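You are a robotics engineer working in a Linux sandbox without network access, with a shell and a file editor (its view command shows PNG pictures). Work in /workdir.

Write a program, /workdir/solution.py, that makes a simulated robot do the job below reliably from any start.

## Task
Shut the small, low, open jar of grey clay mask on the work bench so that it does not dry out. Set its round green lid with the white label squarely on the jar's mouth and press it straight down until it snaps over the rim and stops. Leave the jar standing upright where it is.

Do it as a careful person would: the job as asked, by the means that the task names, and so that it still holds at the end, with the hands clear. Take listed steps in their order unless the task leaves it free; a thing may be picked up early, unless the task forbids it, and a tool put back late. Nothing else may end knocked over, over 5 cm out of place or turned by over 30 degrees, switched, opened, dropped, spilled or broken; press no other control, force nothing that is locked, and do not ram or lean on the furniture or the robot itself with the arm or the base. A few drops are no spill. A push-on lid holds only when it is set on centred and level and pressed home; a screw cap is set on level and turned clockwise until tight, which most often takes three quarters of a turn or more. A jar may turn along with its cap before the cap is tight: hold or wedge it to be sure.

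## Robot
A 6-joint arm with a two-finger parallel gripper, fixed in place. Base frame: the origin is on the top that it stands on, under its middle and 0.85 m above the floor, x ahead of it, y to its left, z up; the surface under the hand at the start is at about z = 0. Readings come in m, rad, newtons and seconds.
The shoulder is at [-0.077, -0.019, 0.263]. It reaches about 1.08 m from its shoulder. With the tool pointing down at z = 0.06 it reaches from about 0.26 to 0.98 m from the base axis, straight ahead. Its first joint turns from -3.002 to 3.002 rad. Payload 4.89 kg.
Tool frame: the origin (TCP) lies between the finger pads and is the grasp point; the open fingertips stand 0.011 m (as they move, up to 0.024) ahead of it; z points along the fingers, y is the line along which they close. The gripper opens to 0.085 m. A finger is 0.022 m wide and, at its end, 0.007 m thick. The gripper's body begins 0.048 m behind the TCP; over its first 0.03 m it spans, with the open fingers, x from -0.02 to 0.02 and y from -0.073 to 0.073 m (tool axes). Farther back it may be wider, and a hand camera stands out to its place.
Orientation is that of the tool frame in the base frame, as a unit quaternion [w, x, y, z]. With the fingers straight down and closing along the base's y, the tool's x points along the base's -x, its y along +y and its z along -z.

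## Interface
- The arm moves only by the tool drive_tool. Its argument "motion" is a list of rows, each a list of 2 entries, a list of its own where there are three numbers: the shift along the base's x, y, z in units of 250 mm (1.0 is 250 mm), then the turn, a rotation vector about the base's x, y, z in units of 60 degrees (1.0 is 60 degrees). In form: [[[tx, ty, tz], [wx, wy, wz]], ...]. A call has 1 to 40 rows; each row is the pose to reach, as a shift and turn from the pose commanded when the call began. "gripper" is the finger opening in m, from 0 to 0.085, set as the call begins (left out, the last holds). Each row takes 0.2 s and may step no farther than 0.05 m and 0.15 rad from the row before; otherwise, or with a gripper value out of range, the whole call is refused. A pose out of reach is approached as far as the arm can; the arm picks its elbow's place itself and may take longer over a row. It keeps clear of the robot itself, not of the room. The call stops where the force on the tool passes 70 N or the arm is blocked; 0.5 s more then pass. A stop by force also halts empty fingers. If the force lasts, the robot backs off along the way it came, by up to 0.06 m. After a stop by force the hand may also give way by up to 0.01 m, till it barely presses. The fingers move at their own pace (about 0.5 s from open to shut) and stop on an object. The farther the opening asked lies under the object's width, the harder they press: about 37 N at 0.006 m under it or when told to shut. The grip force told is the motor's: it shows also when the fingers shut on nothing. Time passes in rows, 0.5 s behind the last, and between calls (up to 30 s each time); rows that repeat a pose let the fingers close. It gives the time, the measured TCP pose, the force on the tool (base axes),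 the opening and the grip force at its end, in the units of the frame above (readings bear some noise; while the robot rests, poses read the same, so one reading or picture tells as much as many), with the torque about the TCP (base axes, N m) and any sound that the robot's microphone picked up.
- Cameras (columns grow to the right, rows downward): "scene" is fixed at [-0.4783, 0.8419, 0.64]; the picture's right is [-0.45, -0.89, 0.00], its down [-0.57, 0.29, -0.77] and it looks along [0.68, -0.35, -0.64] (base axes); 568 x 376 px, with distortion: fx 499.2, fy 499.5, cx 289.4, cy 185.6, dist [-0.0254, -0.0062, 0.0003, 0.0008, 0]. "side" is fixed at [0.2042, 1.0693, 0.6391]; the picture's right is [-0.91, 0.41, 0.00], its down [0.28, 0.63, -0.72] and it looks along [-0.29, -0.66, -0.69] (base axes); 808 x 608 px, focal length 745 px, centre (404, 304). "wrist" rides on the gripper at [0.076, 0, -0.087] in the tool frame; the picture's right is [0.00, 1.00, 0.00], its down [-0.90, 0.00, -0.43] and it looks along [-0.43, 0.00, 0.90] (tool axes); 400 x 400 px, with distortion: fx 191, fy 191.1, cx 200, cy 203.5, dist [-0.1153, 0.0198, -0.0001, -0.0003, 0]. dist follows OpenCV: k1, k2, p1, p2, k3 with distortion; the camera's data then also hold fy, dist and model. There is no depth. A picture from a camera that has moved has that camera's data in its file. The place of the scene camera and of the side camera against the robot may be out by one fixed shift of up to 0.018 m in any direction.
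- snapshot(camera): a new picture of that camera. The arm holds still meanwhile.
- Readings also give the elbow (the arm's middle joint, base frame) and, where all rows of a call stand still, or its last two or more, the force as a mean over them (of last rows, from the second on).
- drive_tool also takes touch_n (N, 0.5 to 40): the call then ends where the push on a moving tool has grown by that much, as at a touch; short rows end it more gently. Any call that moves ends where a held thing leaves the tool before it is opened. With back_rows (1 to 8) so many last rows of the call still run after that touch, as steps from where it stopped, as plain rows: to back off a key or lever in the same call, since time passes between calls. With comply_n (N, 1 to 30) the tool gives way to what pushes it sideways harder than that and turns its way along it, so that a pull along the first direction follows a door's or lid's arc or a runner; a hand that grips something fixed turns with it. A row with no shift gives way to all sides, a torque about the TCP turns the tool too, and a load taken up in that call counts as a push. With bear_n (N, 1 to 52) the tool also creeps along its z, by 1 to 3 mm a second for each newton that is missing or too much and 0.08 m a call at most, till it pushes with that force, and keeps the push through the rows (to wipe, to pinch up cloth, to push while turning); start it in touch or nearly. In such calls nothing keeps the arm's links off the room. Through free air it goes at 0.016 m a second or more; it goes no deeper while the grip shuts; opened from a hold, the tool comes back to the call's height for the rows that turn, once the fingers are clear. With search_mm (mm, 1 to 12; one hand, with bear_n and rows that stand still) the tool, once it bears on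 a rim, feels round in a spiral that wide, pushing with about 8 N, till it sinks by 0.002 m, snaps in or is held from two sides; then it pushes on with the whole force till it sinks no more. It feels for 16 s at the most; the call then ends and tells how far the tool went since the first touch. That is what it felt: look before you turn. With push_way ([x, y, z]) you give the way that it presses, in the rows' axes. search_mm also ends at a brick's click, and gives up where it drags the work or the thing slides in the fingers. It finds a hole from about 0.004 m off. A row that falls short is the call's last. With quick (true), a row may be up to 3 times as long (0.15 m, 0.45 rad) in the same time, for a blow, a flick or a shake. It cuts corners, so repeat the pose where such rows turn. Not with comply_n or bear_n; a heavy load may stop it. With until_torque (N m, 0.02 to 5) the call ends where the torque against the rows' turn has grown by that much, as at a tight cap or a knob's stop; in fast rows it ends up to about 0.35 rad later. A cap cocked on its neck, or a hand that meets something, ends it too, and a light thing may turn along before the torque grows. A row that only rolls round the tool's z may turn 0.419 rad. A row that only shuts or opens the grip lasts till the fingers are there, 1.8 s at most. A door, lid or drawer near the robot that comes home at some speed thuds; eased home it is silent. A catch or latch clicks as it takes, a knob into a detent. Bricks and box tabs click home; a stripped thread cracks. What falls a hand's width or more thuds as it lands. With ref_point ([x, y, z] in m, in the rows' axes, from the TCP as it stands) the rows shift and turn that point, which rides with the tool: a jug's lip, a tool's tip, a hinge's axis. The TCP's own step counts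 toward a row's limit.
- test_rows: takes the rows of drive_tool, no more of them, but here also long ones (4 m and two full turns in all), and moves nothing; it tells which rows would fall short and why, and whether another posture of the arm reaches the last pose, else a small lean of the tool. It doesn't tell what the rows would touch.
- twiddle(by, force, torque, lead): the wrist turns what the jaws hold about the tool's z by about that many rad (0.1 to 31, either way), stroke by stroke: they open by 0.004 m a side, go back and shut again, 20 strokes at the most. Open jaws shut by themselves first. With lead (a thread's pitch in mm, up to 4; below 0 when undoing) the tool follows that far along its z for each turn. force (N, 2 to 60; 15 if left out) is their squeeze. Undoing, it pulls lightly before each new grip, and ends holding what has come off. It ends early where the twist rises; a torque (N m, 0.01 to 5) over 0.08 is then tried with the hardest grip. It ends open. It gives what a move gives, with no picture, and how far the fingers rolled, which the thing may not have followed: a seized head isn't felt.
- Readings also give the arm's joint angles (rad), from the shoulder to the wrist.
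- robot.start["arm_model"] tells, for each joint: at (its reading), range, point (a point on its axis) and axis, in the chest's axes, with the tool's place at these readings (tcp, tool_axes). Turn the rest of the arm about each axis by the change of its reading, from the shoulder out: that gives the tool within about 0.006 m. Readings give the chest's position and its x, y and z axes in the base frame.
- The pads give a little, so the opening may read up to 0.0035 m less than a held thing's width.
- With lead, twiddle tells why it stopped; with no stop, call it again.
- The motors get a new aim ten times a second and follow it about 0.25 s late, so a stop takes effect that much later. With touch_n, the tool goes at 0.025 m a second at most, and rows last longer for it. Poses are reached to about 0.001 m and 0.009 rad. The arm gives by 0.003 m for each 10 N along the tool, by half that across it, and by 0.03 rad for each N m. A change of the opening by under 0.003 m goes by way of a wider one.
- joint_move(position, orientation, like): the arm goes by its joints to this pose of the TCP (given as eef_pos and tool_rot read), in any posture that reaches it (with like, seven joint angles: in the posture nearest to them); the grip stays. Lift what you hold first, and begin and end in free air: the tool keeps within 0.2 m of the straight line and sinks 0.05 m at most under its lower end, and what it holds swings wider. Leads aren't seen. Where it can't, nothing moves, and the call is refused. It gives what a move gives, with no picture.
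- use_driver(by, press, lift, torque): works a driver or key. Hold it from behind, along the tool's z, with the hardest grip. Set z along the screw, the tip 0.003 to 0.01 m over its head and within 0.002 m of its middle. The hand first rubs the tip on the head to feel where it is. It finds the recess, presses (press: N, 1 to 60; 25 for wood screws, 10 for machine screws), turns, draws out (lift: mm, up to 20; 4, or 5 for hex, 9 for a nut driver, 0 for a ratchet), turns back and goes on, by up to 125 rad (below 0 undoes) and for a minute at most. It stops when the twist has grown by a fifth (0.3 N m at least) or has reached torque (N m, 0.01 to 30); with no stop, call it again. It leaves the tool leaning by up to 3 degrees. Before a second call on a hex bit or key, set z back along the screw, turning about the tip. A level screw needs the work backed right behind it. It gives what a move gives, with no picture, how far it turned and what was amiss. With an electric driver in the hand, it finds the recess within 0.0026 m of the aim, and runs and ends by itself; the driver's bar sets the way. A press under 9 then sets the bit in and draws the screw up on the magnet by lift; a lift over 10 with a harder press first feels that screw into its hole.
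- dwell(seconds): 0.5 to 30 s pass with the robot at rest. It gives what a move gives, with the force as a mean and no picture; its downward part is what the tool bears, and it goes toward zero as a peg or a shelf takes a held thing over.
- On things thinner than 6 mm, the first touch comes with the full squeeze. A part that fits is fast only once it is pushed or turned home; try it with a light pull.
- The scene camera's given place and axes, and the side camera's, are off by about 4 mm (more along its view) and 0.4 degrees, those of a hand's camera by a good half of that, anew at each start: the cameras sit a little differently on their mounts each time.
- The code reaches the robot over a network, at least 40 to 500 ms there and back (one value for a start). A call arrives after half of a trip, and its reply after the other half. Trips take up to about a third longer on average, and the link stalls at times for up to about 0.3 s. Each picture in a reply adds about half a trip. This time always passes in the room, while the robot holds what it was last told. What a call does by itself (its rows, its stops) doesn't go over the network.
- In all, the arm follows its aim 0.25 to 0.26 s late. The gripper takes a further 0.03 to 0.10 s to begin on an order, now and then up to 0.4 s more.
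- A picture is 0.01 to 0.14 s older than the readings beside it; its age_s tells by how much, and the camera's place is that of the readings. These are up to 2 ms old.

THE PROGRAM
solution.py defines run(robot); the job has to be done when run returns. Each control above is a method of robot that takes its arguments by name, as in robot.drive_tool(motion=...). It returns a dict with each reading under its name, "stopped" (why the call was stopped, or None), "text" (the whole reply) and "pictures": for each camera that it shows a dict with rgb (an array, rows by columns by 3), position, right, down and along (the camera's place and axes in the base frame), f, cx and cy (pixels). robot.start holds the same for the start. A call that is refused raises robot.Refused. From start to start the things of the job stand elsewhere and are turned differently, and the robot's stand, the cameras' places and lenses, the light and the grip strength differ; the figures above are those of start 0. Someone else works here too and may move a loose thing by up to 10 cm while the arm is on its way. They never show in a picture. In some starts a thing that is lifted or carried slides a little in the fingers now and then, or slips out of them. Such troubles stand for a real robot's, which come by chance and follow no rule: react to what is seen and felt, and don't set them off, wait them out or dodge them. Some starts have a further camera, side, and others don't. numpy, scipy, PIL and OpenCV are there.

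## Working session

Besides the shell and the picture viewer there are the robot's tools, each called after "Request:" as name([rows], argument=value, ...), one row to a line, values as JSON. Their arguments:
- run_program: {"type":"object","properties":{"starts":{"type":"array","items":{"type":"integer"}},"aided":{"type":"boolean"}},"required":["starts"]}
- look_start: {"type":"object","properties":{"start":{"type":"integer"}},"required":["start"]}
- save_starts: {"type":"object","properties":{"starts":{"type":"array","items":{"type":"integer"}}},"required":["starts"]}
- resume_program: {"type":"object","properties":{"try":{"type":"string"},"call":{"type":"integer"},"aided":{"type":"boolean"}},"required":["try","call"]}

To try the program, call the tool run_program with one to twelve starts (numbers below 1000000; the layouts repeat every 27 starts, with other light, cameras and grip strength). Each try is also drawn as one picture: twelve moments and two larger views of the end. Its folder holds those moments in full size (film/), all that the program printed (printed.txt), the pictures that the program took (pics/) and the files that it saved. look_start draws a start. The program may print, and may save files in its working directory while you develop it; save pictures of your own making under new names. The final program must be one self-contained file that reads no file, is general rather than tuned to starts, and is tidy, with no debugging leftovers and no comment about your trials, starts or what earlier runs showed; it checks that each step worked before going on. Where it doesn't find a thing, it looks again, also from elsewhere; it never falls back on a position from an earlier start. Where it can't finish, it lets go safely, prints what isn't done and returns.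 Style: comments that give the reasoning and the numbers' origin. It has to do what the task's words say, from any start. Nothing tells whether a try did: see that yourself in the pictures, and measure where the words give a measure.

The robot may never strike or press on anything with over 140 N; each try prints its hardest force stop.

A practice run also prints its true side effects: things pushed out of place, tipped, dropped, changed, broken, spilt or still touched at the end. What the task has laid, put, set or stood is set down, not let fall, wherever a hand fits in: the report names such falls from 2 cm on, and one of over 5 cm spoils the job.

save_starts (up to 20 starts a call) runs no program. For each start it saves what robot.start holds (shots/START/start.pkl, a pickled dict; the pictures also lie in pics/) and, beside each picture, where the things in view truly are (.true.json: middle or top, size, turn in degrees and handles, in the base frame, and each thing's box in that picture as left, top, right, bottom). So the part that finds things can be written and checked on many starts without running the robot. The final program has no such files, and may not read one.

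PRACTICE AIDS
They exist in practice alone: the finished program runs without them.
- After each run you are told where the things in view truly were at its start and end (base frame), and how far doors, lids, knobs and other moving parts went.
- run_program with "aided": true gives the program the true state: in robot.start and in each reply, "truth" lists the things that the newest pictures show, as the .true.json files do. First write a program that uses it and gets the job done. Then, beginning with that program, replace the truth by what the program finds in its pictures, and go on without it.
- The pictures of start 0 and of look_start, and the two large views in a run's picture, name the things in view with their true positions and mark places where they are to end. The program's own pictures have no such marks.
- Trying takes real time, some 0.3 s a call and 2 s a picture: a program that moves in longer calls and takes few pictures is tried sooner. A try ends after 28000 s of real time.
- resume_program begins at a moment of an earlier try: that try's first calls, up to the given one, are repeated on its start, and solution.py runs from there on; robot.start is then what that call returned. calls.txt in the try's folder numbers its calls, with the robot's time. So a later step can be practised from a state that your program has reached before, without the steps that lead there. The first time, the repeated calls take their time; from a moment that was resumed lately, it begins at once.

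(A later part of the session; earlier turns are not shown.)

```bash
cd /workdir && ls && ls dev runs && wc -l src/*.py && cat dev/mk.sh dev/footer.py dev/drop.py dev/offset.py
```

```text
dev
pics
runs
shots
solution.py
src
start0
dev:
base.py
body.py
c.png
cloud1.pkl
cloud10.pkl
cloud17.pkl
cloud4.pkl
cloud7.pkl
cloud9.pkl
collect.py
drop.py
ed.py
footer.py
j.png
looks.py
mk.sh
moved.py
mvs.py
offset.py
probe_body.py
scene0.png
scene12.png
scene24.png
sheet.py
src_before_odd
summ.sh
t2.py
t3.py
t_cal.py
t_find.py
t_green.py
t_label.py
t_map.py
t_plan.py
t_rim.py
trace.py
truthrim.py
vis.py
w.png

runs:
003_start5
004_start5
005_start32
005_start5
005_start59
006_start1
006_start10
006_start17
006_start4
006_start7
006_start9
007_start10
008_start0
008_start3
008_start7
009_start1
009_start10
009_start12
009_start15
009_start17
009_start9
010_start10
010_start17
010_start2
010_start23
010_start26
010_start28
011_start4
011_start5
011_start8
012_start4
012_start5
012_start8
013_start11
013_start13
013_start14
013_start16
013_start18
013_start19
013_start20
013_start21
013_start22
013_start24
013_start25
013_start6
014_start1001
014_start1002
014_start1003
014_start1004
014_start1005
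014_start1006
014_start1007
014_start1008
014_start1009
014_start1010
014_start1011
014_start1012
015_start0
016_start1003
016_start1004
016_start1007
016_start1012
016_start16
016_start22
017_start1003
017_start1004
017_start1007
   45 src/a_head.py
  288 src/b_vision.py
  269 src/c_map.py
  157 src/d_grip.py
  559 src/e_job.py
 1318 total
cd /workdir; cat src/a_head.py src/b_vision.py src/c_map.py src/d_grip.py src/e_job.py "$@" > solution.py; python3 -c "import solution" && wc -l solution.py


# ---- development only
import pickle, traceback
class _Rec:
    def __init__(s, r):
        s._r = r; s.start = r.start; s.Refused = r.Refused; s.log = [dict(r.start)]
    def __getattr__(s, n):
        f = getattr(s._r, n)
        def g(**k):
            r = f(**k); e = dict(r); e['call'] = n; e['args'] = k
            e['stack'] = [x.name for x in traceback.extract_stack()[:-1]][-5:]
            if _JOB: e['state'] = (_JOB[0].arm.eye_error.copy(), _JOB[0].arm.bench, _JOB[0].jars[-1:], _JOB[0].lids[-1:], _JOB[0].held, _JOB[0].tilt)
            s.log.append(e)
            if r.get('heard') or (r.get('stopped') and 'changed by as much' not in r['stopped']): dbg('   #', len(s.log) - 1, r.get('heard'), r.get('stopped'))
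            return r
        return g
_JOB = []
_DBG = []
def dbg(*a):
    _DBG.append('%3d ' % (len(REC.log) - 1) + ' '.join(map(str, a)))
_print = print
def print(*a):
    dbg(*a); _print(*a)
_init = Job.__init__
def _init2(s, r):
    _init(s, r); _JOB[:] = [s]
Job.__init__ = _init2
_run = run
def run(robot):
    global REC
    REC = r = _Rec(robot)
    try:
        _run(r)
    except Exception:
        print(traceback.format_exc()[-500:])
    finally:
        open('dbg.txt', 'w').write('\n'.join(_DBG) + '\n')
        pickle.dump(r.log, open('log.pkl', 'wb'))
        if _JOB[0].points is not None: pickle.dump((_JOB[0].points.astype('f4'), _JOB[0].eye, _JOB[0].lids, _JOB[0].jars), open('cloud.pkl', 'wb'))
_go = Job.go_to_jar
_N = [0]
def _go2(s):
    rng = np.random.default_rng(int(abs(REC.start['eef_pos'][0]) * 1e4) + _N[0])
    if _N[0] >= 2: return _go(s)
    _N[0] += 1
    low, look = s.approach_jar()
    s.fly(look)
    way = np.append(s.spot[:2] - s.jars[-1], 0); way /= np.linalg.norm(way)
    d = rng.uniform(0.015, 0.062)
    goal = s.arm.pose; goal[:2] = low[:2]; goal[2] = low[2] + HOVER; goal[:3] += way * d
    s.arm.move(goal)
    s.arm.holding = False
    s.arm.drive([STILL] * 5, gripper=0.085)
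    r = REC.snapshot(camera='scene')
    t = [t for t in r['truth'] if t['name'] == 'lid' and t['centre'][2] < 0.3]
    print('DROP %.3f' % d, [(np.round(np.array(x['centre']) - [*s.jars[-1], 0], 3), x['tilt']) for x in t])
    raise Trouble('dropped')
Job.go_to_jar = _go2
_fit_rim = fit_rim
def fit_rim(view, guess):
    r = _fit_rim(view, guess)
    if r is None: return r
    k = int(abs(REC.start['eef_pos'][0]) * 1e4) % 3
    a = _JOB[0].arm.axes
    d = [a[:2, 0], a[:2, 1], -0.7 * (a[:2, 0] + a[:2, 1])][k] * 0.0035
    print('  offset kind', k, d.round(4))
    return r + d
```

```bash
cd /workdir && cat src/a_head.py src/b_vision.py
```

```text
"""Shut the jar of clay mask with its green push-on lid.

1. Find the lid, and fly the hand camera over the bench. Stereo between those
   pictures gives a map of all that the arm must not touch.
2. Choose the hand's turn and lean so that hand and wrist are clear of that map
   both at the lid and at the jar, and plan the ways between.
3. Grip the lid by its edge. Measure the held lid and the jar's rim in one
   picture, so that the camera's mounting error drops out.
4. Lower the lid by touch, push it until it snaps, let go, press it home with
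   the shut fingertips, draw back and check the result.

Lengths are in m, angles in rad, forces in N. A pose is the vector
(x, y, z, lean about x, lean about y, yaw) of the TCP in the base frame.
"""
import contextlib
import copy

import cv2
import numpy as np
from scipy import ndimage
from scipy.optimize import least_squares
from scipy.sparse import coo_matrix
from scipy.sparse.csgraph import dijkstra
from scipy.spatial import cKDTree
from scipy.spatial.transform import Rotation

UP = np.array([0.0, 0.0, 1.0])

# The two things, as measured. The bench top is z = 0.
LID_RADIUS = 0.036
LID_HEIGHT = 0.010
LABEL_RADIUS = 0.0225
LABEL_HEIGHT = 0.009        # over the lid's lower edge
JAR_RADIUS = 0.032
JAR_HEIGHT = 0.049
CLAY_HEIGHT = 0.042
CLAY_TINT = np.array([-0.038, -0.102])  # log(R/G), log(B/G), less the bench's
SHUT_HEIGHT = 0.0435        # the lid's lower edge when it is home; 0.0012 more before the snap
LABEL_TOP = SHUT_HEIGHT + LABEL_HEIGHT


class Trouble(Exception):
    """A step has not worked; the text says what was seen or felt."""


# ---------------------------------------------------------------- pictures

class View:
    """A picture with its camera."""

    def __init__(self, picture, on_hand):
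        self.rgb = picture["rgb"].astype(np.float32)
        self.on_hand = on_hand
        self.position = np.array(picture["position"], float)
        # The axes come rounded, so make them square again.
        u, _, vt = np.linalg.svd([picture[k] for k in ("right", "down", "along")])
        self.axes = u @ vt
        self.matrix = np.array([[picture["f"], 0, picture["cx"]],
                                [0, picture.get("fy", picture["f"]), picture["cy"]],
                                [0, 0, 1.0]])
        self.dist = np.array(picture.get("dist", np.zeros(5)), float)

    def moved(self, shift):
        """The same picture, with the camera shifted along its own axes."""
        view = copy.copy(self)
        view.position = self.position + shift @ self.axes
        return view

    def project(self, points):
        """Pixels of points; those behind or far beside the camera land outside."""
        local = (points - self.position) @ self.axes.T
        x, y = np.moveaxis(local[..., :2] / np.maximum(local[..., 2:], 1e-3), -1, 0)
        r2 = x * x + y * y
        k1, k2, p1, p2, k3 = self.dist
        gain = 1 + r2 * (k1 + r2 * (k2 + r2 * k3))
        bent = np.stack([x * gain + 2 * p1 * x * y + p2 * (r2 + 2 * x * x),
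                         y * gain + 2 * p2 * x * y + p1 * (r2 + 2 * y * y)], -1)
        pixels = bent * self.matrix.diagonal()[:2] + self.matrix[:2, 2]
        return np.where((r2 < 3.0)[..., None], pixels, -99.0)

    def colours(self, points, smooth=cv2.INTER_LINEAR):
        """Colours seen at a 2-d array of points; black outside the picture."""
        pixels = self.project(points).astype(np.float32)
        return np.maximum(cv2.remap(self.rgb, pixels, None, smooth), 0)

    def rays(self, pixels):
        flat = cv2.undistortPointsIter(
            pixels.reshape(-1, 1, 2).astype(float), self.matrix, self.dist, None, None,
            (cv2.TERM_CRITERIA_COUNT, 30, 0))[:, 0]
        return np.c_[flat, np.ones(len(flat))] @ self.axes


# The outline of an open finger's pad as the hand camera sees it, in tool axes,
# and the way out of the pad from each of the four edges.
PAD_OUTLINE = np.array([(0.011, 0.0491, -0.0025), (0.011, 0.0491, 0.0083), (0.011, 0.0426, 0.0083),
                        (-0.011, 0.0426, 0.0083), (-0.011, 0.0426, -0.0225)])
PAD_OUTWARD = np.array([(0, 1, 0), (0.6, 0, 0.8), (0, -1, 0), (0, -1, 0)])


def mount_error(views, place, axes):
    """How far the hand camera sits from its given place, in its own axes.

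    The dark fingers stand still in all views, so they are what stays dark among
    each pixel's brightest values. The tool's place and axes are those of the last view.
    """
    view = copy.copy(views[-1])
    view.rgb = np.log(np.sort([other.rgb for other in views], 0)[-3] + 20)
    edges = np.linspace(PAD_OUTLINE[:-1], PAD_OUTLINE[1:], 12)[2:-2]

    def brightness(shift, outward):
        pad = (edges + outward * PAD_OUTWARD).reshape(-1, 3)
        both = place + np.array([pad, pad * [1, -1, 1]]) @ axes.T
        return view.moved(shift).colours(both, cv2.INTER_CUBIC).mean()

    error = np.zeros(3)
    for width in (0.003, 0.0015, 0.0008, 0.0004):
        shifts = error + np.mgrid[-4:5, -4:5, -4:5].reshape(3, -1).T * width * 0.7
        error = max(shifts, key=lambda shift: brightness(shift, width) - brightness(shift, -width))
    return error


def greenness(colours):
    """0 for grey, teal or yellow; 1 for the lid, even where glare leaves its G
    only a fifth over its R and B."""
    red, green, blue = np.moveaxis(np.log(colours + 5), -1, 0)
    return np.clip((green - np.maximum(red, blue) - 0.4 * abs(red - blue) - 0.07) / 0.1, 0, 1)


CELL = 0.004    # of the plan views; about two pixels at the cameras' range


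def plan_view(view, height, centre, reach):
    """The picture laid on a level plane, and the place of each of its cells."""
    steps = np.arange(-reach, reach, CELL)
    x, y = np.meshgrid(centre[0] + steps, centre[1] + steps)
    places = np.stack([x, y, np.full_like(x, height)], -1)
    return view.colours(places), places[..., :2]


def ring_mean(image, inner, outer, sector=0, sectors=1):
    """For each cell of a plan view, the mean over a ring (or a sector) round it."""
    half = int(outer / CELL) + 1
    y, x = np.mgrid[-half:half + 1, -half:half + 1] * CELL
    part = np.floor((np.arctan2(y, x) / (2 * np.pi) % 1) * sectors)
    kernel = (np.hypot(x, y) >= inner) & (np.hypot(x, y) <= outer) & (part == sector)
    return cv2.filter2D(image, -1, (kernel / kernel.sum()).astype(np.float32))


def lid_scores(colours):
    """Near 1 where a green ring of the lid's size has no green in or round it."""
    green = greenness(colours)
    stray = np.maximum(ring_mean(green, 0.042, 0.054), ring_mean(green, 0, 0.016))
    return ring_mean(green, 0.025, 0.035) - stray


def green_scores(colours):
    """Over 0.5 where a green patch, at least as large as the lid edge on, lies alone."""
    green = greenness(colours)
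    return np.sqrt(np.maximum(1.5 * ring_mean(green, 0, 0.036) - 6 * ring_mean(green, 0.06, 0.075), 0))


def jar_scores(colours):
    """Near 1 where an even disc has the clay's tint against all sides round it.

    Differences of log colour ratios depend neither on shade nor on colour cast.
    """
    log = np.log(colours + 5)
    tint = log[..., [0, 2]] - log[..., [1]]

    def alike(difference):
        return np.exp(-0.5 * ((difference / np.float32([0.02, 0.035])) ** 2).sum(-1))

    middle = ring_mean(tint, 0, 0.016)
    outside = np.mean([alike(middle - ring_mean(tint, 0.037, 0.049, k, 8) - CLAY_TINT)
                       for k in range(8)], 0)
    inside = np.mean([alike(middle - ring_mean(tint, 0.012, 0.024, k, 8))
                      for k in range(8)], 0)
    return outside * inside ** 2


def find(scores_of, height, views, centre=(0.0, 0.0), reach=1.05, ruled_out=()):
    """The (x, y) at that height on which the views agree best, or None."""
    sightings = []
    for view in views:
        colours, places = plan_view(view, height, centre, reach)
        scores = scores_of(colours)
        scores[np.linalg.norm(places - centre, axis=-1) > reach] = 0
        for place in ruled_out:
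            scores[np.linalg.norm(places - place, axis=-1) < 0.06] = 0
        best = np.unravel_index(scores.argmax(), scores.shape)
        if scores[best] > 0.45:
            near = np.linalg.norm(places - places[best], axis=-1) < 0.02
            weights = np.maximum(scores[near] - 0.7 * scores[best], 0)
            # A fixed camera's place may be out by 0.02, the hand's by 0.003.
            sightings.append((*np.average(places[near], 0, weights), scores[best],
                              1.0 if view.on_hand else 0.03))
    if not sightings:
        return None
    sightings = np.array(sightings)
    places, scores, trust = sightings[:, :2], sightings[:, 2], sightings[:, 3]
    agree = np.linalg.norm(places[:, None] - places, axis=-1) < 0.035
    group = agree[(agree @ scores ** 2).argmax()]
    return np.average(places[group], 0, (scores * trust)[group])


def spokes(centre, normal, radii, count):
    """Points (count x radii x 3) on the spokes of a wheel."""
    first = np.cross(normal, [0.0, 1.0, 0.0] if abs(normal[1]) < 0.9 else UP)
    first /= np.linalg.norm(first)
    angles = np.linspace(0, 2 * np.pi, count, endpoint=False)[:, None]
    ways = np.cos(angles) * first + np.sin(angles) * np.cross(normal, first)
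    return centre + ways[:, None] * radii[:, None]


def fit_label(view, centre, normal=UP):
    """The label's middle and normal from its outline, or None if it isn't there.

    The guess must lie within the label. The distance follows from the label's
    known size and the tilt from its ellipse. Seen square on, the ellipse says
    little, so the guessed tilt weighs in like one outline point that is 0.0001
    off for each degree.
    """
    radii = np.arange(0.008, 0.038, 0.0001)
    expected = normal[:2] / normal[2]
    for _ in range(4):
        points = spokes(centre, normal, radii, 90)
        colours = view.colours(points, cv2.INTER_CUBIC)
        # The edge is the steep fall of R + B that has 4 mm of green behind it;
        # the print on the label is too thin for that.
        fall = -ndimage.gaussian_filter1d(colours[..., 0] + colours[..., 2], 4, order=1)
        behind = ndimage.minimum_filter1d(np.roll(greenness(colours), -35, 1), 40)
        steep = fall * (behind > 0.5)
        steep[:, -55:] = 0
        found = steep.max(1) > max(1.0, 0.3 * np.median(steep.max(1)))
        if found.sum() < 55:
            return None
        rays = view.rays(view.project(points[found, steep.argmax(1)[found]]))

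        def misses(guess):
            way = np.append(guess[3:], 1.0)
            along = (guess[:3] - view.position) @ way / (rays @ way)
            hits = view.position + rays * along[:, None]
            return np.r_[np.linalg.norm(hits - guess[:3], axis=1) - LABEL_RADIUS,
                         0.006 * (guess[3:] - expected)]

        fit = least_squares(misses, [*centre, *normal[:2] / normal[2]], loss="cauchy",
                            f_scale=0.0003, x_scale=[0.001] * 3 + [0.03] * 2)
        centre = fit.x[:3]
        normal = np.append(fit.x[3:], 1.0) / np.hypot(1.0, np.hypot(*fit.x[3:]))
    return (centre, normal) if (abs(fit.fun) < 0.0005).sum() >= 50 else None


def touching_planes(view, guess):
    """Outward normals of planes through the camera that touch the green patch at the guess."""
    green = greenness(cv2.resize(view.rgb, None, fx=2, fy=2)) > 0.5
    patches = ndimage.label(ndimage.binary_opening(green))[0]
    y, x = np.nonzero(patches)
    if len(x) == 0:
        return np.zeros((0, 3))
    rays = view.rays(np.c_[x, y] / 2 - 0.25)
    rays /= np.linalg.norm(rays, axis=1, keepdims=True)
    near = np.linalg.norm(np.cross(guess - view.position, rays), axis=1) < 0.05
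    # Glare may cut the patch in pieces, so all large ones count.
    sizes = np.bincount(patches[y, x], near)
    rays = rays[sizes[patches[y, x]] > max(0.2 * sizes.max(), 100)]
    if len(rays) == 0:
        return rays
    middle = rays.mean(0) / np.linalg.norm(rays.mean(0))
    ways = spokes(np.zeros(3), middle, np.ones(1), 24)[:, 0]
    planes = ways - ((rays @ ways.T) / (rays @ middle)[:, None]).max(0)[:, None] * middle
    return planes / np.linalg.norm(planes, axis=1, keepdims=True)


def fit_disc(views, guess):
    """The middle and the label's normal of a lid that lies any way, from its outline
    in views from different places; None if the green patch has not the lid's shape."""
    planes = [touching_planes(view, guess) for view in views]
    if sum(len(some) > 0 for some in planes) < 2:
        return None
    offsets = np.concatenate([some @ view.position for some, view in zip(planes, views)])
    planes = np.concatenate(planes)

    def misses(lid):
        length = np.linalg.norm(lid[3:])
        cosine = np.minimum(abs(planes @ lid[3:]) / length, 1)
        extent = LID_RADIUS * np.sqrt(1 - cosine ** 2) + LID_HEIGHT / 2 * cosine
        return np.append(planes @ lid[:3] + extent - offsets, 0.01 * (length - 1))

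    # An outline fits a lean to either side, so start from leans all round.
    fit = min((least_squares(misses, [*guess, *normal], loss="soft_l1", f_scale=0.0005,
                             x_scale=[0.001] * 3 + [0.03] * 3)
               for normal in spokes(0.7 * UP, UP, np.array([0.3, 1.0]), 6).reshape(-1, 3)),
              key=lambda fit: fit.cost)
    middle, normal = fit.x[:3], fit.x[3:] / np.linalg.norm(fit.x[3:])
    dbg("  disc", len(views), middle.round(4), normal.round(2), (np.percentile(abs(fit.fun), [50, 75, 90]) * 1000).round(2))
    if np.percentile(abs(fit.fun), 75) > 0.0015:
        return None
    # The face that is seen most squarely tells the side: the inside is all green.
    view = max(views, key=lambda view: abs((view.position - middle) @ normal))
    normal *= np.sign((view.position - middle) @ normal)
    inside = greenness(view.colours(spokes(middle, normal, np.array([0.004, 0.008]), 12))).mean()
    return middle, normal if inside < 0.6 else -normal


def fit_rim(view, guess):
    """The (x, y) of the jar's rim, which shows as a thin bright ring, or None if
    there is none within 0.015 of the guess."""
    radii = JAR_RADIUS + np.arange(-0.004, 0.004, 0.0002)

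    def ridges(centres, count):
        points = spokes(np.zeros(3), UP, radii, count) + np.c_[
            centres, np.full(len(centres), JAR_HEIGHT)][:, None, None]
        colours = view.colours(points.reshape(len(centres), -1, 3), cv2.INTER_CUBIC)
        bright = np.log(colours.mean(-1) + 10).reshape(points.shape[:-1])
        ridge = -ndimage.gaussian_filter1d(bright, 3, order=2, mode="nearest")
        return points[..., 14:-14, :2], ridge[..., 14:-14]

    # Capping the ridge's strength makes a whole faint ring beat a short glint.
    centres = guess + np.mgrid[-0.015:0.0151:0.001, -0.015:0.0151:0.001].reshape(2, -1).T
    centre = centres[np.minimum(ridges(centres, 36)[1].max(-1), 0.004).sum(1).argmax()]
    for _ in range(2):
        points, ridge = (values[0] for values in ridges(centre[None], 120))
        found = ridge.max(1) > 0.002
        if found.sum() < 60:
            return None
        tops = points[found, ridge.argmax(1)[found]]
        fit = least_squares(lambda c: np.linalg.norm(tops - c[:2], axis=1) - c[2],
                            [*centre, JAR_RADIUS], loss="cauchy", f_scale=0.0002)
        centre = fit.x[:2]
    dbg("  rim r %.1f n %d" % (fit.x[2] * 1000, (abs(fit.fun) < 0.0004).sum()))
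    return centre if (abs(fit.fun) < 0.0004).sum() >= 70 else None
```

```bash
cd /workdir && cat src/c_map.py src/d_grip.py
```

```text
# ---------------------------------------------------------------- the map

CLEAR_ROWS = 226    # of the hand camera's picture; the open fingers begin below
MARGIN = (30, 25)   # pixels by which that part grows when it is straightened
NEARNESS = np.linspace(1 / 1.1, 1 / 0.17, 110)  # 1/depth, in steps of about a pixel
MISMATCH = 0.12     # cap on the difference of log brightness, for hidden points


def straightened(view):
    """The picture's fine detail without distortion (NaN outside), and its matrix."""
    matrix = view.matrix.copy()
    matrix[:2, 2] += MARGIN
    width = view.rgb.shape[1]
    x, y = cv2.initUndistortRectifyMap(view.matrix, view.dist, None, matrix,
                                       (width + 2 * MARGIN[0], CLEAR_ROWS + MARGIN[1]),
                                       cv2.CV_32FC1)
    log = np.log(np.maximum(cv2.remap(view.rgb, x, y, cv2.INTER_CUBIC), 0) + 20)
    # Shade and sheen move with the hand, so most of the broad tones are taken out.
    detail = cv2.GaussianBlur(log, (0, 0), 0.6) - 0.7 * cv2.GaussianBlur(log, (0, 0), 4)
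    detail[(x < 2) | (x > width - 3) | (y < 4) | (y > CLEAR_ROWS)] = np.nan
    return detail, matrix


def sweep(view, detail, matrix, others):
    """1/depth of the pixels on edges that match the other pictures at one depth only."""
    costs = []
    for nearness in NEARNESS:
        total, count = 0.25 * MISMATCH, np.float32(0.5)
        for other, other_detail in others:
            shift = np.outer(other.axes @ (view.position - other.position), UP) * nearness
            warp = matrix @ (other.axes @ view.axes.T + shift) @ np.linalg.inv(matrix)
            seen = cv2.warpPerspective(other_detail, warp, detail.shape[1::-1],
                                       flags=cv2.INTER_LINEAR | cv2.WARP_INVERSE_MAP,
                                       borderValue=(np.nan,) * 3)
            miss = cv2.transform(cv2.absdiff(seen, detail), np.full((1, 3), 1 / 3))
            miss = cv2.GaussianBlur(miss, (5, 5), 1.5)
            total = total + np.where(np.isfinite(miss), np.minimum(miss, MISMATCH), 0)
            count = count + np.isfinite(miss)
        costs.append(np.where(count > 2, total / count, MISMATCH))
    costs = np.array(costs)
    best = costs.argmin(0).clip(1, len(costs) - 2)
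    before, least, after = (np.take_along_axis(costs, best[None] + k, 0)[0] for k in (-1, 0, 1))
    rival = np.where(abs(np.arange(len(costs))[:, None, None] - best) > 4, costs, MISMATCH).min(0)
    between = 0.5 * (before - after) / np.maximum(before + after - 2 * least, 1e-6)
    slope = np.hypot(*(cv2.Sobel(detail, cv2.CV_32F, *d) for d in ((1, 0), (0, 1)))).max(2) / 8
    sure = (least < 0.85 * rival) & (slope > 0.015) & (abs(between) <= 0.5)
    return np.where(sure, NEARNESS[best] + between * (NEARNESS[1] - NEARNESS[0]), np.nan)


def stereo(views):
    """Points on edges and print, each borne out by the depths of two more views."""
    details, matrices = zip(*map(straightened, views))
    matrix = matrices[0]
    depths = []
    for view, detail in zip(views, details):
        order = np.argsort([np.linalg.norm(v.position - view.position) for v in views])
        depths.append(sweep(view, detail, matrix, [(views[k], details[k]) for k in order[1:5]]))
    cloud = []
    for view, nearness in zip(views, depths):
        y, x = np.nonzero(np.isfinite(nearness))
        local = np.c_[x, y, np.ones(len(x))] @ np.linalg.inv(matrix).T / nearness[y, x, None]
        points = view.position + local @ view.axes
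        votes = 0
        for other, its_nearness in zip(views, depths):
            seen = (points - other.position) @ other.axes.T @ matrix.T
            there = ndimage.map_coordinates(its_nearness, (seen[:, 1::-1] / seen[:, 2:]).T,
                                            order=0, cval=np.nan)
            votes = votes + (abs(there - 1 / seen[:, 2]) < 0.06)
        cloud.append(points[votes >= 3])
    return np.concatenate(cloud)


# The arm, from robot.start["arm_model"].
BASE = np.array([0.06, 0.0, 0.263])     # on the first axis, at the shoulder's height
UPPER_ARM, FOREARM = 0.425, 0.392
FOREARM_SIDE, TOOL_SIDE = 0.007, 0.134  # to the left of the first axis
WRIST_LINK, TOOL_LINK = 0.100, 0.242
LINK_RADIUS = 0.041

# Balls (x, y, z, radius in tool axes) that hold the lid and the open hand, sized from
# the robot's description and pictures: fingers, body, camera, and the box opposite it.
HELD_LID = [(x, y, 0.012, 0.015) for x in (-0.02, 0.02) for y in (-0.012, 0.012)]
GRIPPER = [(0, side * y, z, r) for side in (-1, 1) for y, z, r in (
    (0.047, 0.004, 0.012), (0.049, -0.016, 0.013), (0.055, -0.036, 0.018),
    (0.053, -0.062, 0.023), (0.055, -0.086, 0.018), (0.025, -0.07, 0.025))]
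LOW_BALLS = len(HELD_LID + GRIPPER)
HAND = np.array(
    HELD_LID + GRIPPER
    + [(0, 0, -z, LINK_RADIUS) for z in np.linspace(0.10, 0.275, 8)]
    + [(0.078, 0, -0.10, 0.028), (0.05, 0, -0.12, 0.022)]
    + [(-0.04, 0, -0.11, 0.025), (-0.04, 0, -0.135, 0.025)])


def wrapped(angle):
    return (angle + np.pi) % (2 * np.pi) - np.pi


def tool_axes(poses):
    """Rotation matrices of poses: the tool points down, turned by yaw, then leant."""
    poses = np.asarray(poses)
    c, s, zero = np.cos(poses[..., 5]), np.sin(poses[..., 5]), np.zeros(poses.shape[:-1])
    down = np.stack([c, s, zero, s, -c, zero, zero, zero, zero - 1], -1)
    lean = Rotation.from_rotvec(np.stack([poses[..., 3], poses[..., 4], zero], -1))
    return lean.as_matrix() @ down.reshape(*zero.shape, 3, 3)


def arm_balls(poses):
    """Middles and radii of balls round hand, wrist and forearm; and which poses
    the arm reaches in its starting posture."""
    axes = tool_axes(poses)
    hand = poses[:, None, :3] + HAND[:, :3] @ axes.transpose(0, 2, 1)
    third = poses[:, :3] - TOOL_LINK * axes[:, :, 2]    # the wrist's joints, from the tool back
    x, y, _ = (third - BASE).T
    span = np.maximum(np.hypot(x, y), 0.2)
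    heading = np.arctan2(y, x) - np.arcsin(TOOL_SIDE / span)
    ahead = np.c_[np.cos(heading), np.sin(heading), 0 * heading]
    left = np.cross(UP, ahead)
    link = np.cross(axes[:, :, 2], left)
    link /= np.linalg.norm(link, axis=1, keepdims=True)
    second = third - WRIST_LINK * link
    first = second - (TOOL_SIDE - FOREARM_SIDE) * left
    out, high = ((first - BASE) * ahead).sum(1), first[:, 2] - BASE[2]
    far = np.hypot(out, high)
    rise = np.arctan2(high, out) + np.arccos(np.clip(
        (UPPER_ARM ** 2 + far ** 2 - FOREARM ** 2) / (2 * UPPER_ARM * far), -1, 1))
    elbow = BASE + FOREARM_SIDE * left + UPPER_ARM * (
        np.cos(rise)[:, None] * ahead + np.sin(rise)[:, None] * UP)
    # Each joint's housing juts out 0.03 beyond the next link.
    links = [a[:, None] + (b - a)[:, None] * np.linspace(0, 1, n + 1)[1:, None] for a, b, n in (
        (third, second - 0.03 * link, 5), (second, first - 0.03 * left, 6), (first, elbow, 12))]
    balls = np.concatenate([hand, *links], 1)
    radii = np.r_[HAND[:, 3], np.full(balls.shape[1] - len(HAND), LINK_RADIUS)]
    # The last joint reads 0 where the link points away from the camera, and ends at 3.05.
    upright = heading + np.pi - poses[:, 5]
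    last = np.pi - np.arctan2((link * axes[:, :, 1]).sum(1), (link * axes[:, :, 0]).sum(1))
    last = upright + wrapped(last - upright)
    # An upper arm that leans back by 0.28 meets the robot's body.
    reached = ((far < UPPER_ARM + FOREARM - 0.006) & (span > 0.28) & (rise < np.pi / 2 + 0.25)
               & (abs(last) < 2.9))
    return balls, radii, reached


class Room:
    """Distances to what stereo has seen."""

    VOXEL = 0.0075
    TALLEST = 0.36      # what is seen below this stands on the bench

    def __init__(self, points, eye, lids, jars):
        """lids and jars list all places where these were seen, the present one last."""
        self.jar = jars[-1]
        self.lid_overhang = 0.0     # of a lid that is held askew, beyond its balls

        def beside(places, gap):
            return cKDTree(np.array(places)[:, :2]).query(points[:, :2])[0] > gap

        # Leave out the bench, the robot, the lid and the jar, with their depth noise.
        points = points[(points[:, 2] > 0.018) & beside([BASE], 0.25)
                        & (beside(lids, 0.055) | (points[:, 2] > 0.05))
                        & (beside(jars, 0.055) | (points[:, 2] > 0.11))]
        # A real edge gives dozens of points to the centimetre, a false match few.
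        points = points[cKDTree(points).query_ball_point(points, 0.01, return_length=True) >= 15]
        # What hangs higher, like a shelf, shows only its front: fill in behind it.
        high = points[points[:, 2] > self.TALLEST]
        behind = (high - eye) * [1, 1, 0]
        behind /= np.linalg.norm(behind, axis=1, keepdims=True)
        points = np.concatenate([points] + [high + behind * d for d in np.arange(0, 0.25, 0.01)])

        places = np.array([BASE[:2], lids[-1][:2], self.jar])
        self.corner = np.append(places.min(0) - 0.4, 0.0)
        shape = ((np.append(places.max(0) + 0.4, 0.8) - self.corner) / self.VOXEL).astype(int)
        cells = np.round((points - self.corner) / self.VOXEL).astype(int)
        solid = np.zeros(shape, bool)
        solid[tuple(cells[((cells >= 0) & (cells < shape)).all(1)].T)] = True
        level = int(self.TALLEST / self.VOXEL)
        solid[..., level::-1] = np.logical_or.accumulate(solid[..., level::-1], axis=2)
        solid[..., level + 1:] = np.logical_or.accumulate(solid[..., level + 1:], axis=2)
        self.distances = ndimage.distance_transform_edt(~solid, self.VOXEL).astype(np.float32)

    def clearance(self, poses, mind_jar=True, laden=True):
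        """The least gap between arm and room at each pose; -0.1 out of reach."""
        balls, radii, reached = arm_balls(np.atleast_2d(poses))
        radii[:len(HELD_LID)] += self.lid_overhang if laden else -np.inf
        cells = np.moveaxis((balls - self.corner) / self.VOXEL, -1, 0)
        gaps = ndimage.map_coordinates(self.distances, cells, order=1, mode="nearest")
        # The bench counts for all but the lid and the fingers with their body.
        gaps[:, LOW_BALLS:] = np.minimum(gaps, balls[..., 2])[:, LOW_BALLS:]
        if mind_jar:
            beside = np.linalg.norm(balls[..., :2] - self.jar, axis=-1) - JAR_RADIUS
            gaps = np.minimum(gaps, np.hypot(np.maximum(beside, 0),
                                             np.maximum(balls[..., 2] - JAR_HEIGHT, 0)))
        return np.where(reached, (gaps - radii).min(1), -0.1)


# ---------------------------------------------------------------- ways

SWING = np.array([1, 1, 1, 0.25, 0.25, 0.09])   # how far wrist and camera go per unit of pose
ROOMY = 0.035       # a gap that needs no widening
TIGHT = 0.008       # the least gap: map and arm are each good to about 0.004
LOWEST = 0.08       # of the TCP on a way, so that the lid clears the jar wherever it is put
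MOST_LEAN = 0.55


def legs_cost(room, starts, ends):
    """For straight legs: their cost and least gap. Short, low and roomy is cheap;
    low, because a lid that slips out should not fall far."""
    lengths = np.linalg.norm((ends - starts) * SWING, axis=1)
    counts = (lengths / 0.01).astype(int) + 1
    firsts = np.cumsum(counts) - counts
    leg = np.repeat(np.arange(len(counts)), counts)
    share = (np.arange(len(leg)) - firsts[leg] + 0.5) / counts[leg]
    poses = starts[leg] + (ends - starts)[leg] * share[:, None]
    gaps = np.concatenate([room.clearance(part)
                           for part in np.array_split(poses, len(poses) // 20000 + 1)])
    rate = (1 + 4 * poses[:, 2] + 30 * np.maximum(1 - gaps / ROOMY, 0) ** 2
            + 1000 * (gaps < TIGHT))
    return np.add.reduceat(rate, firsts) * lengths / counts, np.minimum.reduceat(gaps, firsts)


def plan_way(room, start, goal):
    """Poses to pass from start to goal: straight if there is room, else the best
    way through a net of random poses, which is then pulled taut."""
    ends = np.array([start, goal])
    at_ends = room.clearance(ends).min()
    if legs_cost(room, ends[:1], ends[1:])[1][0] >= ROOMY:
        return [goal]
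    low = np.r_[ends[:, :2].min(0) - 0.2, LOWEST, -MOST_LEAN, -MOST_LEAN, ends[:, 5].min() - 1.2]
    high = np.r_[ends[:, :2].max(0) + 0.2, 0.42, MOST_LEAN, MOST_LEAN, ends[:, 5].max() + 1.2]
    random = np.random.default_rng(0)
    for count in (2000, 6000):
        # Half lie anywhere, half round the two ends, where the room is narrowest.
        spread = random.normal(size=(count, 6)) * random.uniform(0.01, 0.07, (count, 1)) / SWING
        nodes = np.r_[random.uniform(low, high, (count, 6)),
                      np.clip(ends[random.integers(2, size=count)] + spread + [0, 0, 0.04, 0, 0, 0],
                              low, high)]
        nodes = np.r_[ends, nodes[room.clearance(nodes) > TIGHT]]
        near = cKDTree(nodes * SWING).query(nodes * SWING, min(11, len(nodes)))[1]
        pairs = np.c_[np.repeat(near[:, 0], near.shape[1] - 1), near[:, 1:].ravel()]
        a, b = np.unique(np.sort(np.r_[pairs, [(0, 1)]]), axis=0).T
        net = coo_matrix((legs_cost(room, nodes[a], nodes[b])[0], (a, b)), (len(nodes),) * 2)
        towards = dijkstra(net, directed=False, indices=1, return_predecessors=True)[1]
        chain = [0]
        while chain[-1] != 1:
            chain.append(towards[chain[-1]])
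        way = pull_taut(room, nodes[chain], low, high, random)
        if legs_cost(room, way[:-1], way[1:])[1].min() >= min(TIGHT, at_ends - 0.001):
            return list(way[1:])
    raise Trouble("the map shows no clear way for the arm")


def pull_taut(room, way, low, high, random):
    """Drop or shift the way's corners one by one for as long as that pays."""
    way = list(way)
    for size in np.geomspace(0.04, 0.004, 12):
        for k in range(len(way) - 2, 0, -1):
            before, corner, after = way[k - 1:k + 2]
            pulls = random.uniform(0, 1, (60, 1)) ** 2 * ((before + after) / 2 - corner)
            shifted = np.clip(corner + pulls + random.normal(size=(60, 6)) * size / SWING / 2,
                              low, high)
            tries = np.r_[[before, corner], shifted]
            costs = (legs_cost(room, np.tile(before, (len(tries), 1)), tries)[0]
                     + legs_cost(room, tries, np.tile(after, (len(tries), 1)))[0])
            if costs[0] < 1.01 * costs.min():
                del way[k]
            else:
                way[k] = tries[costs.argmin()]
    return np.array(way)


# ---------------------------------------------------------------- grips

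TIPS_OPEN, TIPS_ON_LID, TIPS_SHUT = 0.0108, 0.0158, 0.0241  # the fingertips, ahead of the TCP
HALF_FINGER = 0.011
CAMERA = np.array([0.076, 0.0, -0.087])     # in tool axes
# The hand may tilt about the line along which it closes, and still grip a level
# lid. A tilt over 0 lifts the camera; under -20 degrees it would near the bench.
TILTS = np.radians([0, 10, -10, 20, -20, 30])
LIFT = 0.065    # takes the lid from the bench to over the jar's height
HOVER = 0.035   # over the seat; even the shut fingertips clear the seated lid there


def bearing(place):
    return np.arctan2(place[1] - BASE[1], place[0] - BASE[0])


def tilted(place, yaw, tilt):
    return np.r_[place, tilt * np.sin(yaw), -tilt * np.cos(yaw), yaw]


def shifted(pose, up, back=0.0):
    """The pose raised, and moved level away from the camera's side."""
    return pose + [-back * np.cos(pose[5]), -back * np.sin(pose[5]), up, 0, 0, 0]


def tip_depth(tips, tilt):
    """How far the fingertips' lowest corner lies under the TCP."""
    return tips * np.cos(tilt) + HALF_FINGER * abs(np.sin(tilt))


def grip_pose(point, yaw, tilt):
    """The pose that grips a level lid whose lower edge has its middle at point.

    The lid is thin, so the fingertips go down to that edge. Tilted pads meet it
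    so near their lowest corner that they miss only 0.0015 of its height.
    """
    pose = tilted(point + (tip_depth(TIPS_ON_LID, tilt) + 0.0003) * UP, yaw, tilt)
    off_middle = np.sign(tilt) * (HALF_FINGER - 0.0015 / max(abs(np.sin(tilt)), 0.0015 / HALF_FINGER))
    return shifted(pose, 0.0, TIPS_ON_LID * np.sin(tilt) - off_middle * np.cos(tilt))


def yaws_at(place):
    """Yaws over the whole range of the last joint."""
    return bearing(place) + np.pi + np.arange(-3.0, 2.7, 0.15)


def best_approach(room, point, tilt, yaw_now, rise, looks, **minding):
    """(merit, grip pose, look pose) for the yaw and look with most room.

    The hand goes from one of the looks, given as (up, back), to rise over the
    grip and then straight down. The merit is the least gap on that way, less a
    few mm for turning far or for a look later in the list.
    """
    choices = []
    for yaw in yaws_at(point):
        low = grip_pose(point, yaw, tilt)
        for rank, (up, back) in enumerate(looks):
            above, look = shifted(low, rise), shifted(low, up, back)
            way = np.r_[np.linspace(low, above, 5), np.linspace(above, look, 8)]
            gap = room.clearance(way, **minding).min()
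            if gap > TIGHT:
                merit = min(gap, 0.025) + 0.1 * min(gap, 0.07)
                choices.append((merit - 0.002 * rank - 0.0015 * abs(yaw - yaw_now), low, look))
    return max(choices, key=lambda choice: choice[0], default=(-np.inf, None, None))


def lid_approach(room, lid, tilt, yaw_now):
    """The lid is looked at from along the tool's axis."""
    looks = [(up, up * np.tan(tilt)) for up in (0.10, 0.06)]
    return best_approach(room, lid, tilt, yaw_now, LIFT, looks, mind_jar=lid[2] == 0, laden=False)


def jar_approach(room, jar, tilt, yaw_now):
    """The jar is looked at from where the whole rim shows past the held lid; the
    lower, the larger it shows."""
    beside, _, over = tool_axes(tilted(np.zeros(3), 0.0, tilt)) @ (CAMERA - TIPS_ON_LID * UP)
    slope = (beside - LID_RADIUS) / over    # of the sight line past the lid's edge
    looks = [(up, max(0.0, LID_RADIUS + JAR_RADIUS + 0.010 - slope * up))
             for up in (HOVER, 0.07, 0.11, 0.15)]
    return best_approach(room, np.append(jar, SHUT_HEIGHT), tilt, yaw_now, HOVER, looks,
                         mind_jar=False)


def best_tilt(room, lid, jar, yaw_now):
    """The tilt with most room at both places; 10 degrees must gain 0.004 of it."""
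    merits = [min(lid_approach(room, lid, tilt, yaw_now)[0], jar_approach(room, jar, tilt, yaw_now)[0])
              - 0.023 * abs(tilt) for tilt in TILTS]
    if max(merits) == -np.inf:
        raise Trouble("the map shows no room for the hand at the lid or at the jar")
    return TILTS[np.argmax(merits)]



# A lid that has fallen may lean on something or lie upside down. It is gripped across
# its level diameter and pressed on the bench with one edge, till it has turned flat
# between the pads. Its lean is counted like the hand's tilt: pi is upside down.
STEEPEST = np.radians(75)       # a lid on its edge is in balance at about 80 degrees
TILT_RANGE = np.radians([-46, 60])  # camera and wrist clear the bench with the lid on edge
ODD_LIFT = 0.09


def touch_down_tilt(lean):
    """The hand's tilt that makes the lid tip label up, given the lid's lean in an
    upright hand; None if the hand cannot tilt so far."""
    tilt = np.clip(lean, -STEEPEST, STEEPEST) - lean
    return tilt if TILT_RANGE[0] <= tilt <= TILT_RANGE[1] else None


def odd_grip(room, middle, normal, yaw_now):
    """(point to grip, yaw, tilt, the lid's lean in an upright hand) with most room.
    A grip that can turn the lid label up goes before one that can only move it."""
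    slope = np.hypot(*normal[:2])
    if middle[2] < LID_HEIGHT:
        point, normal = middle * [1, 1, 0], np.sign(normal[2]) * UP
    else:
        # Where the lid leans, the fingertips have room to reach past its middle.
        point = middle - min(LID_HEIGHT / 2 + LID_RADIUS * slope, 0.012) * UP
    choices = []
    for yaw in yaws_at(middle):
        ahead, beside = normal[:2] @ [[np.cos(yaw), -np.sin(yaw)], [np.sin(yaw), np.cos(yaw)]]
        lean = wrapped(np.arctan2(-ahead, normal[2]) - 1) + 1
        for tilt in np.radians([-30, -15, 0, 15, 30, 45, 60]) if abs(beside) < 0.15 else ():
            low = grip_pose(point, yaw, tilt)
            way = np.linspace(low, shifted(low, ODD_LIFT), 8)
            gap = room.clearance(way, mind_jar=middle[2] < JAR_HEIGHT, laden=False).min()
            if gap > TIGHT:
                merit = (min(gap, 0.025) + (touch_down_tilt(lean - tilt) is not None)
                         - 0.03 * abs(beside) - 0.002 * abs(lean - tilt) - 0.0015 * abs(yaw - yaw_now))
                choices.append((merit, point, yaw, tilt, lean - tilt))
    if not choices:
        raise Trouble("the map shows no room for the hand where the lid has fallen")
    return max(choices, key=lambda choice: choice[0])[1:]


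def laying_way(room, spot, held, lean, yaw_now):
    """Poses that lay the lid flat at the spot, as if its lower edge were a hinge, and
    bring the hand upright. held is the lid's middle in tool axes."""
    if touch_down_tilt(lean) is None:
        lean = wrapped(lean - np.pi)    # it stays upside down, to be turned where there is room
    tilt = touch_down_tilt(lean)
    choices = []
    for yaw in yaws_at(spot):
        way = []
        for share in np.linspace(1, 0, 30):
            angle = abs(lean + tilt) * share
            pose = tilted(spot, yaw, tilt * share)
            pose[:3] -= tool_axes(pose) @ held
            back = LID_RADIUS * (1 - np.cos(angle)) + LID_HEIGHT / 2 * np.sin(angle)
            way.append(shifted(pose, LID_RADIUS * np.sin(angle) + LID_HEIGHT / 2 * np.cos(angle),
                               np.sign(lean) * back))
        gap = room.clearance(way + [shifted(way[k], LIFT) for k in (0, -1)]).min()
        if gap > TIGHT:
            choices.append((min(gap, 0.025) - 0.0015 * abs(yaw - yaw_now), np.array(way)))
    if not choices:
        raise Trouble("the map shows no room to lay the lid down")
    return max(choices, key=lambda choice: choice[0])[1]
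```

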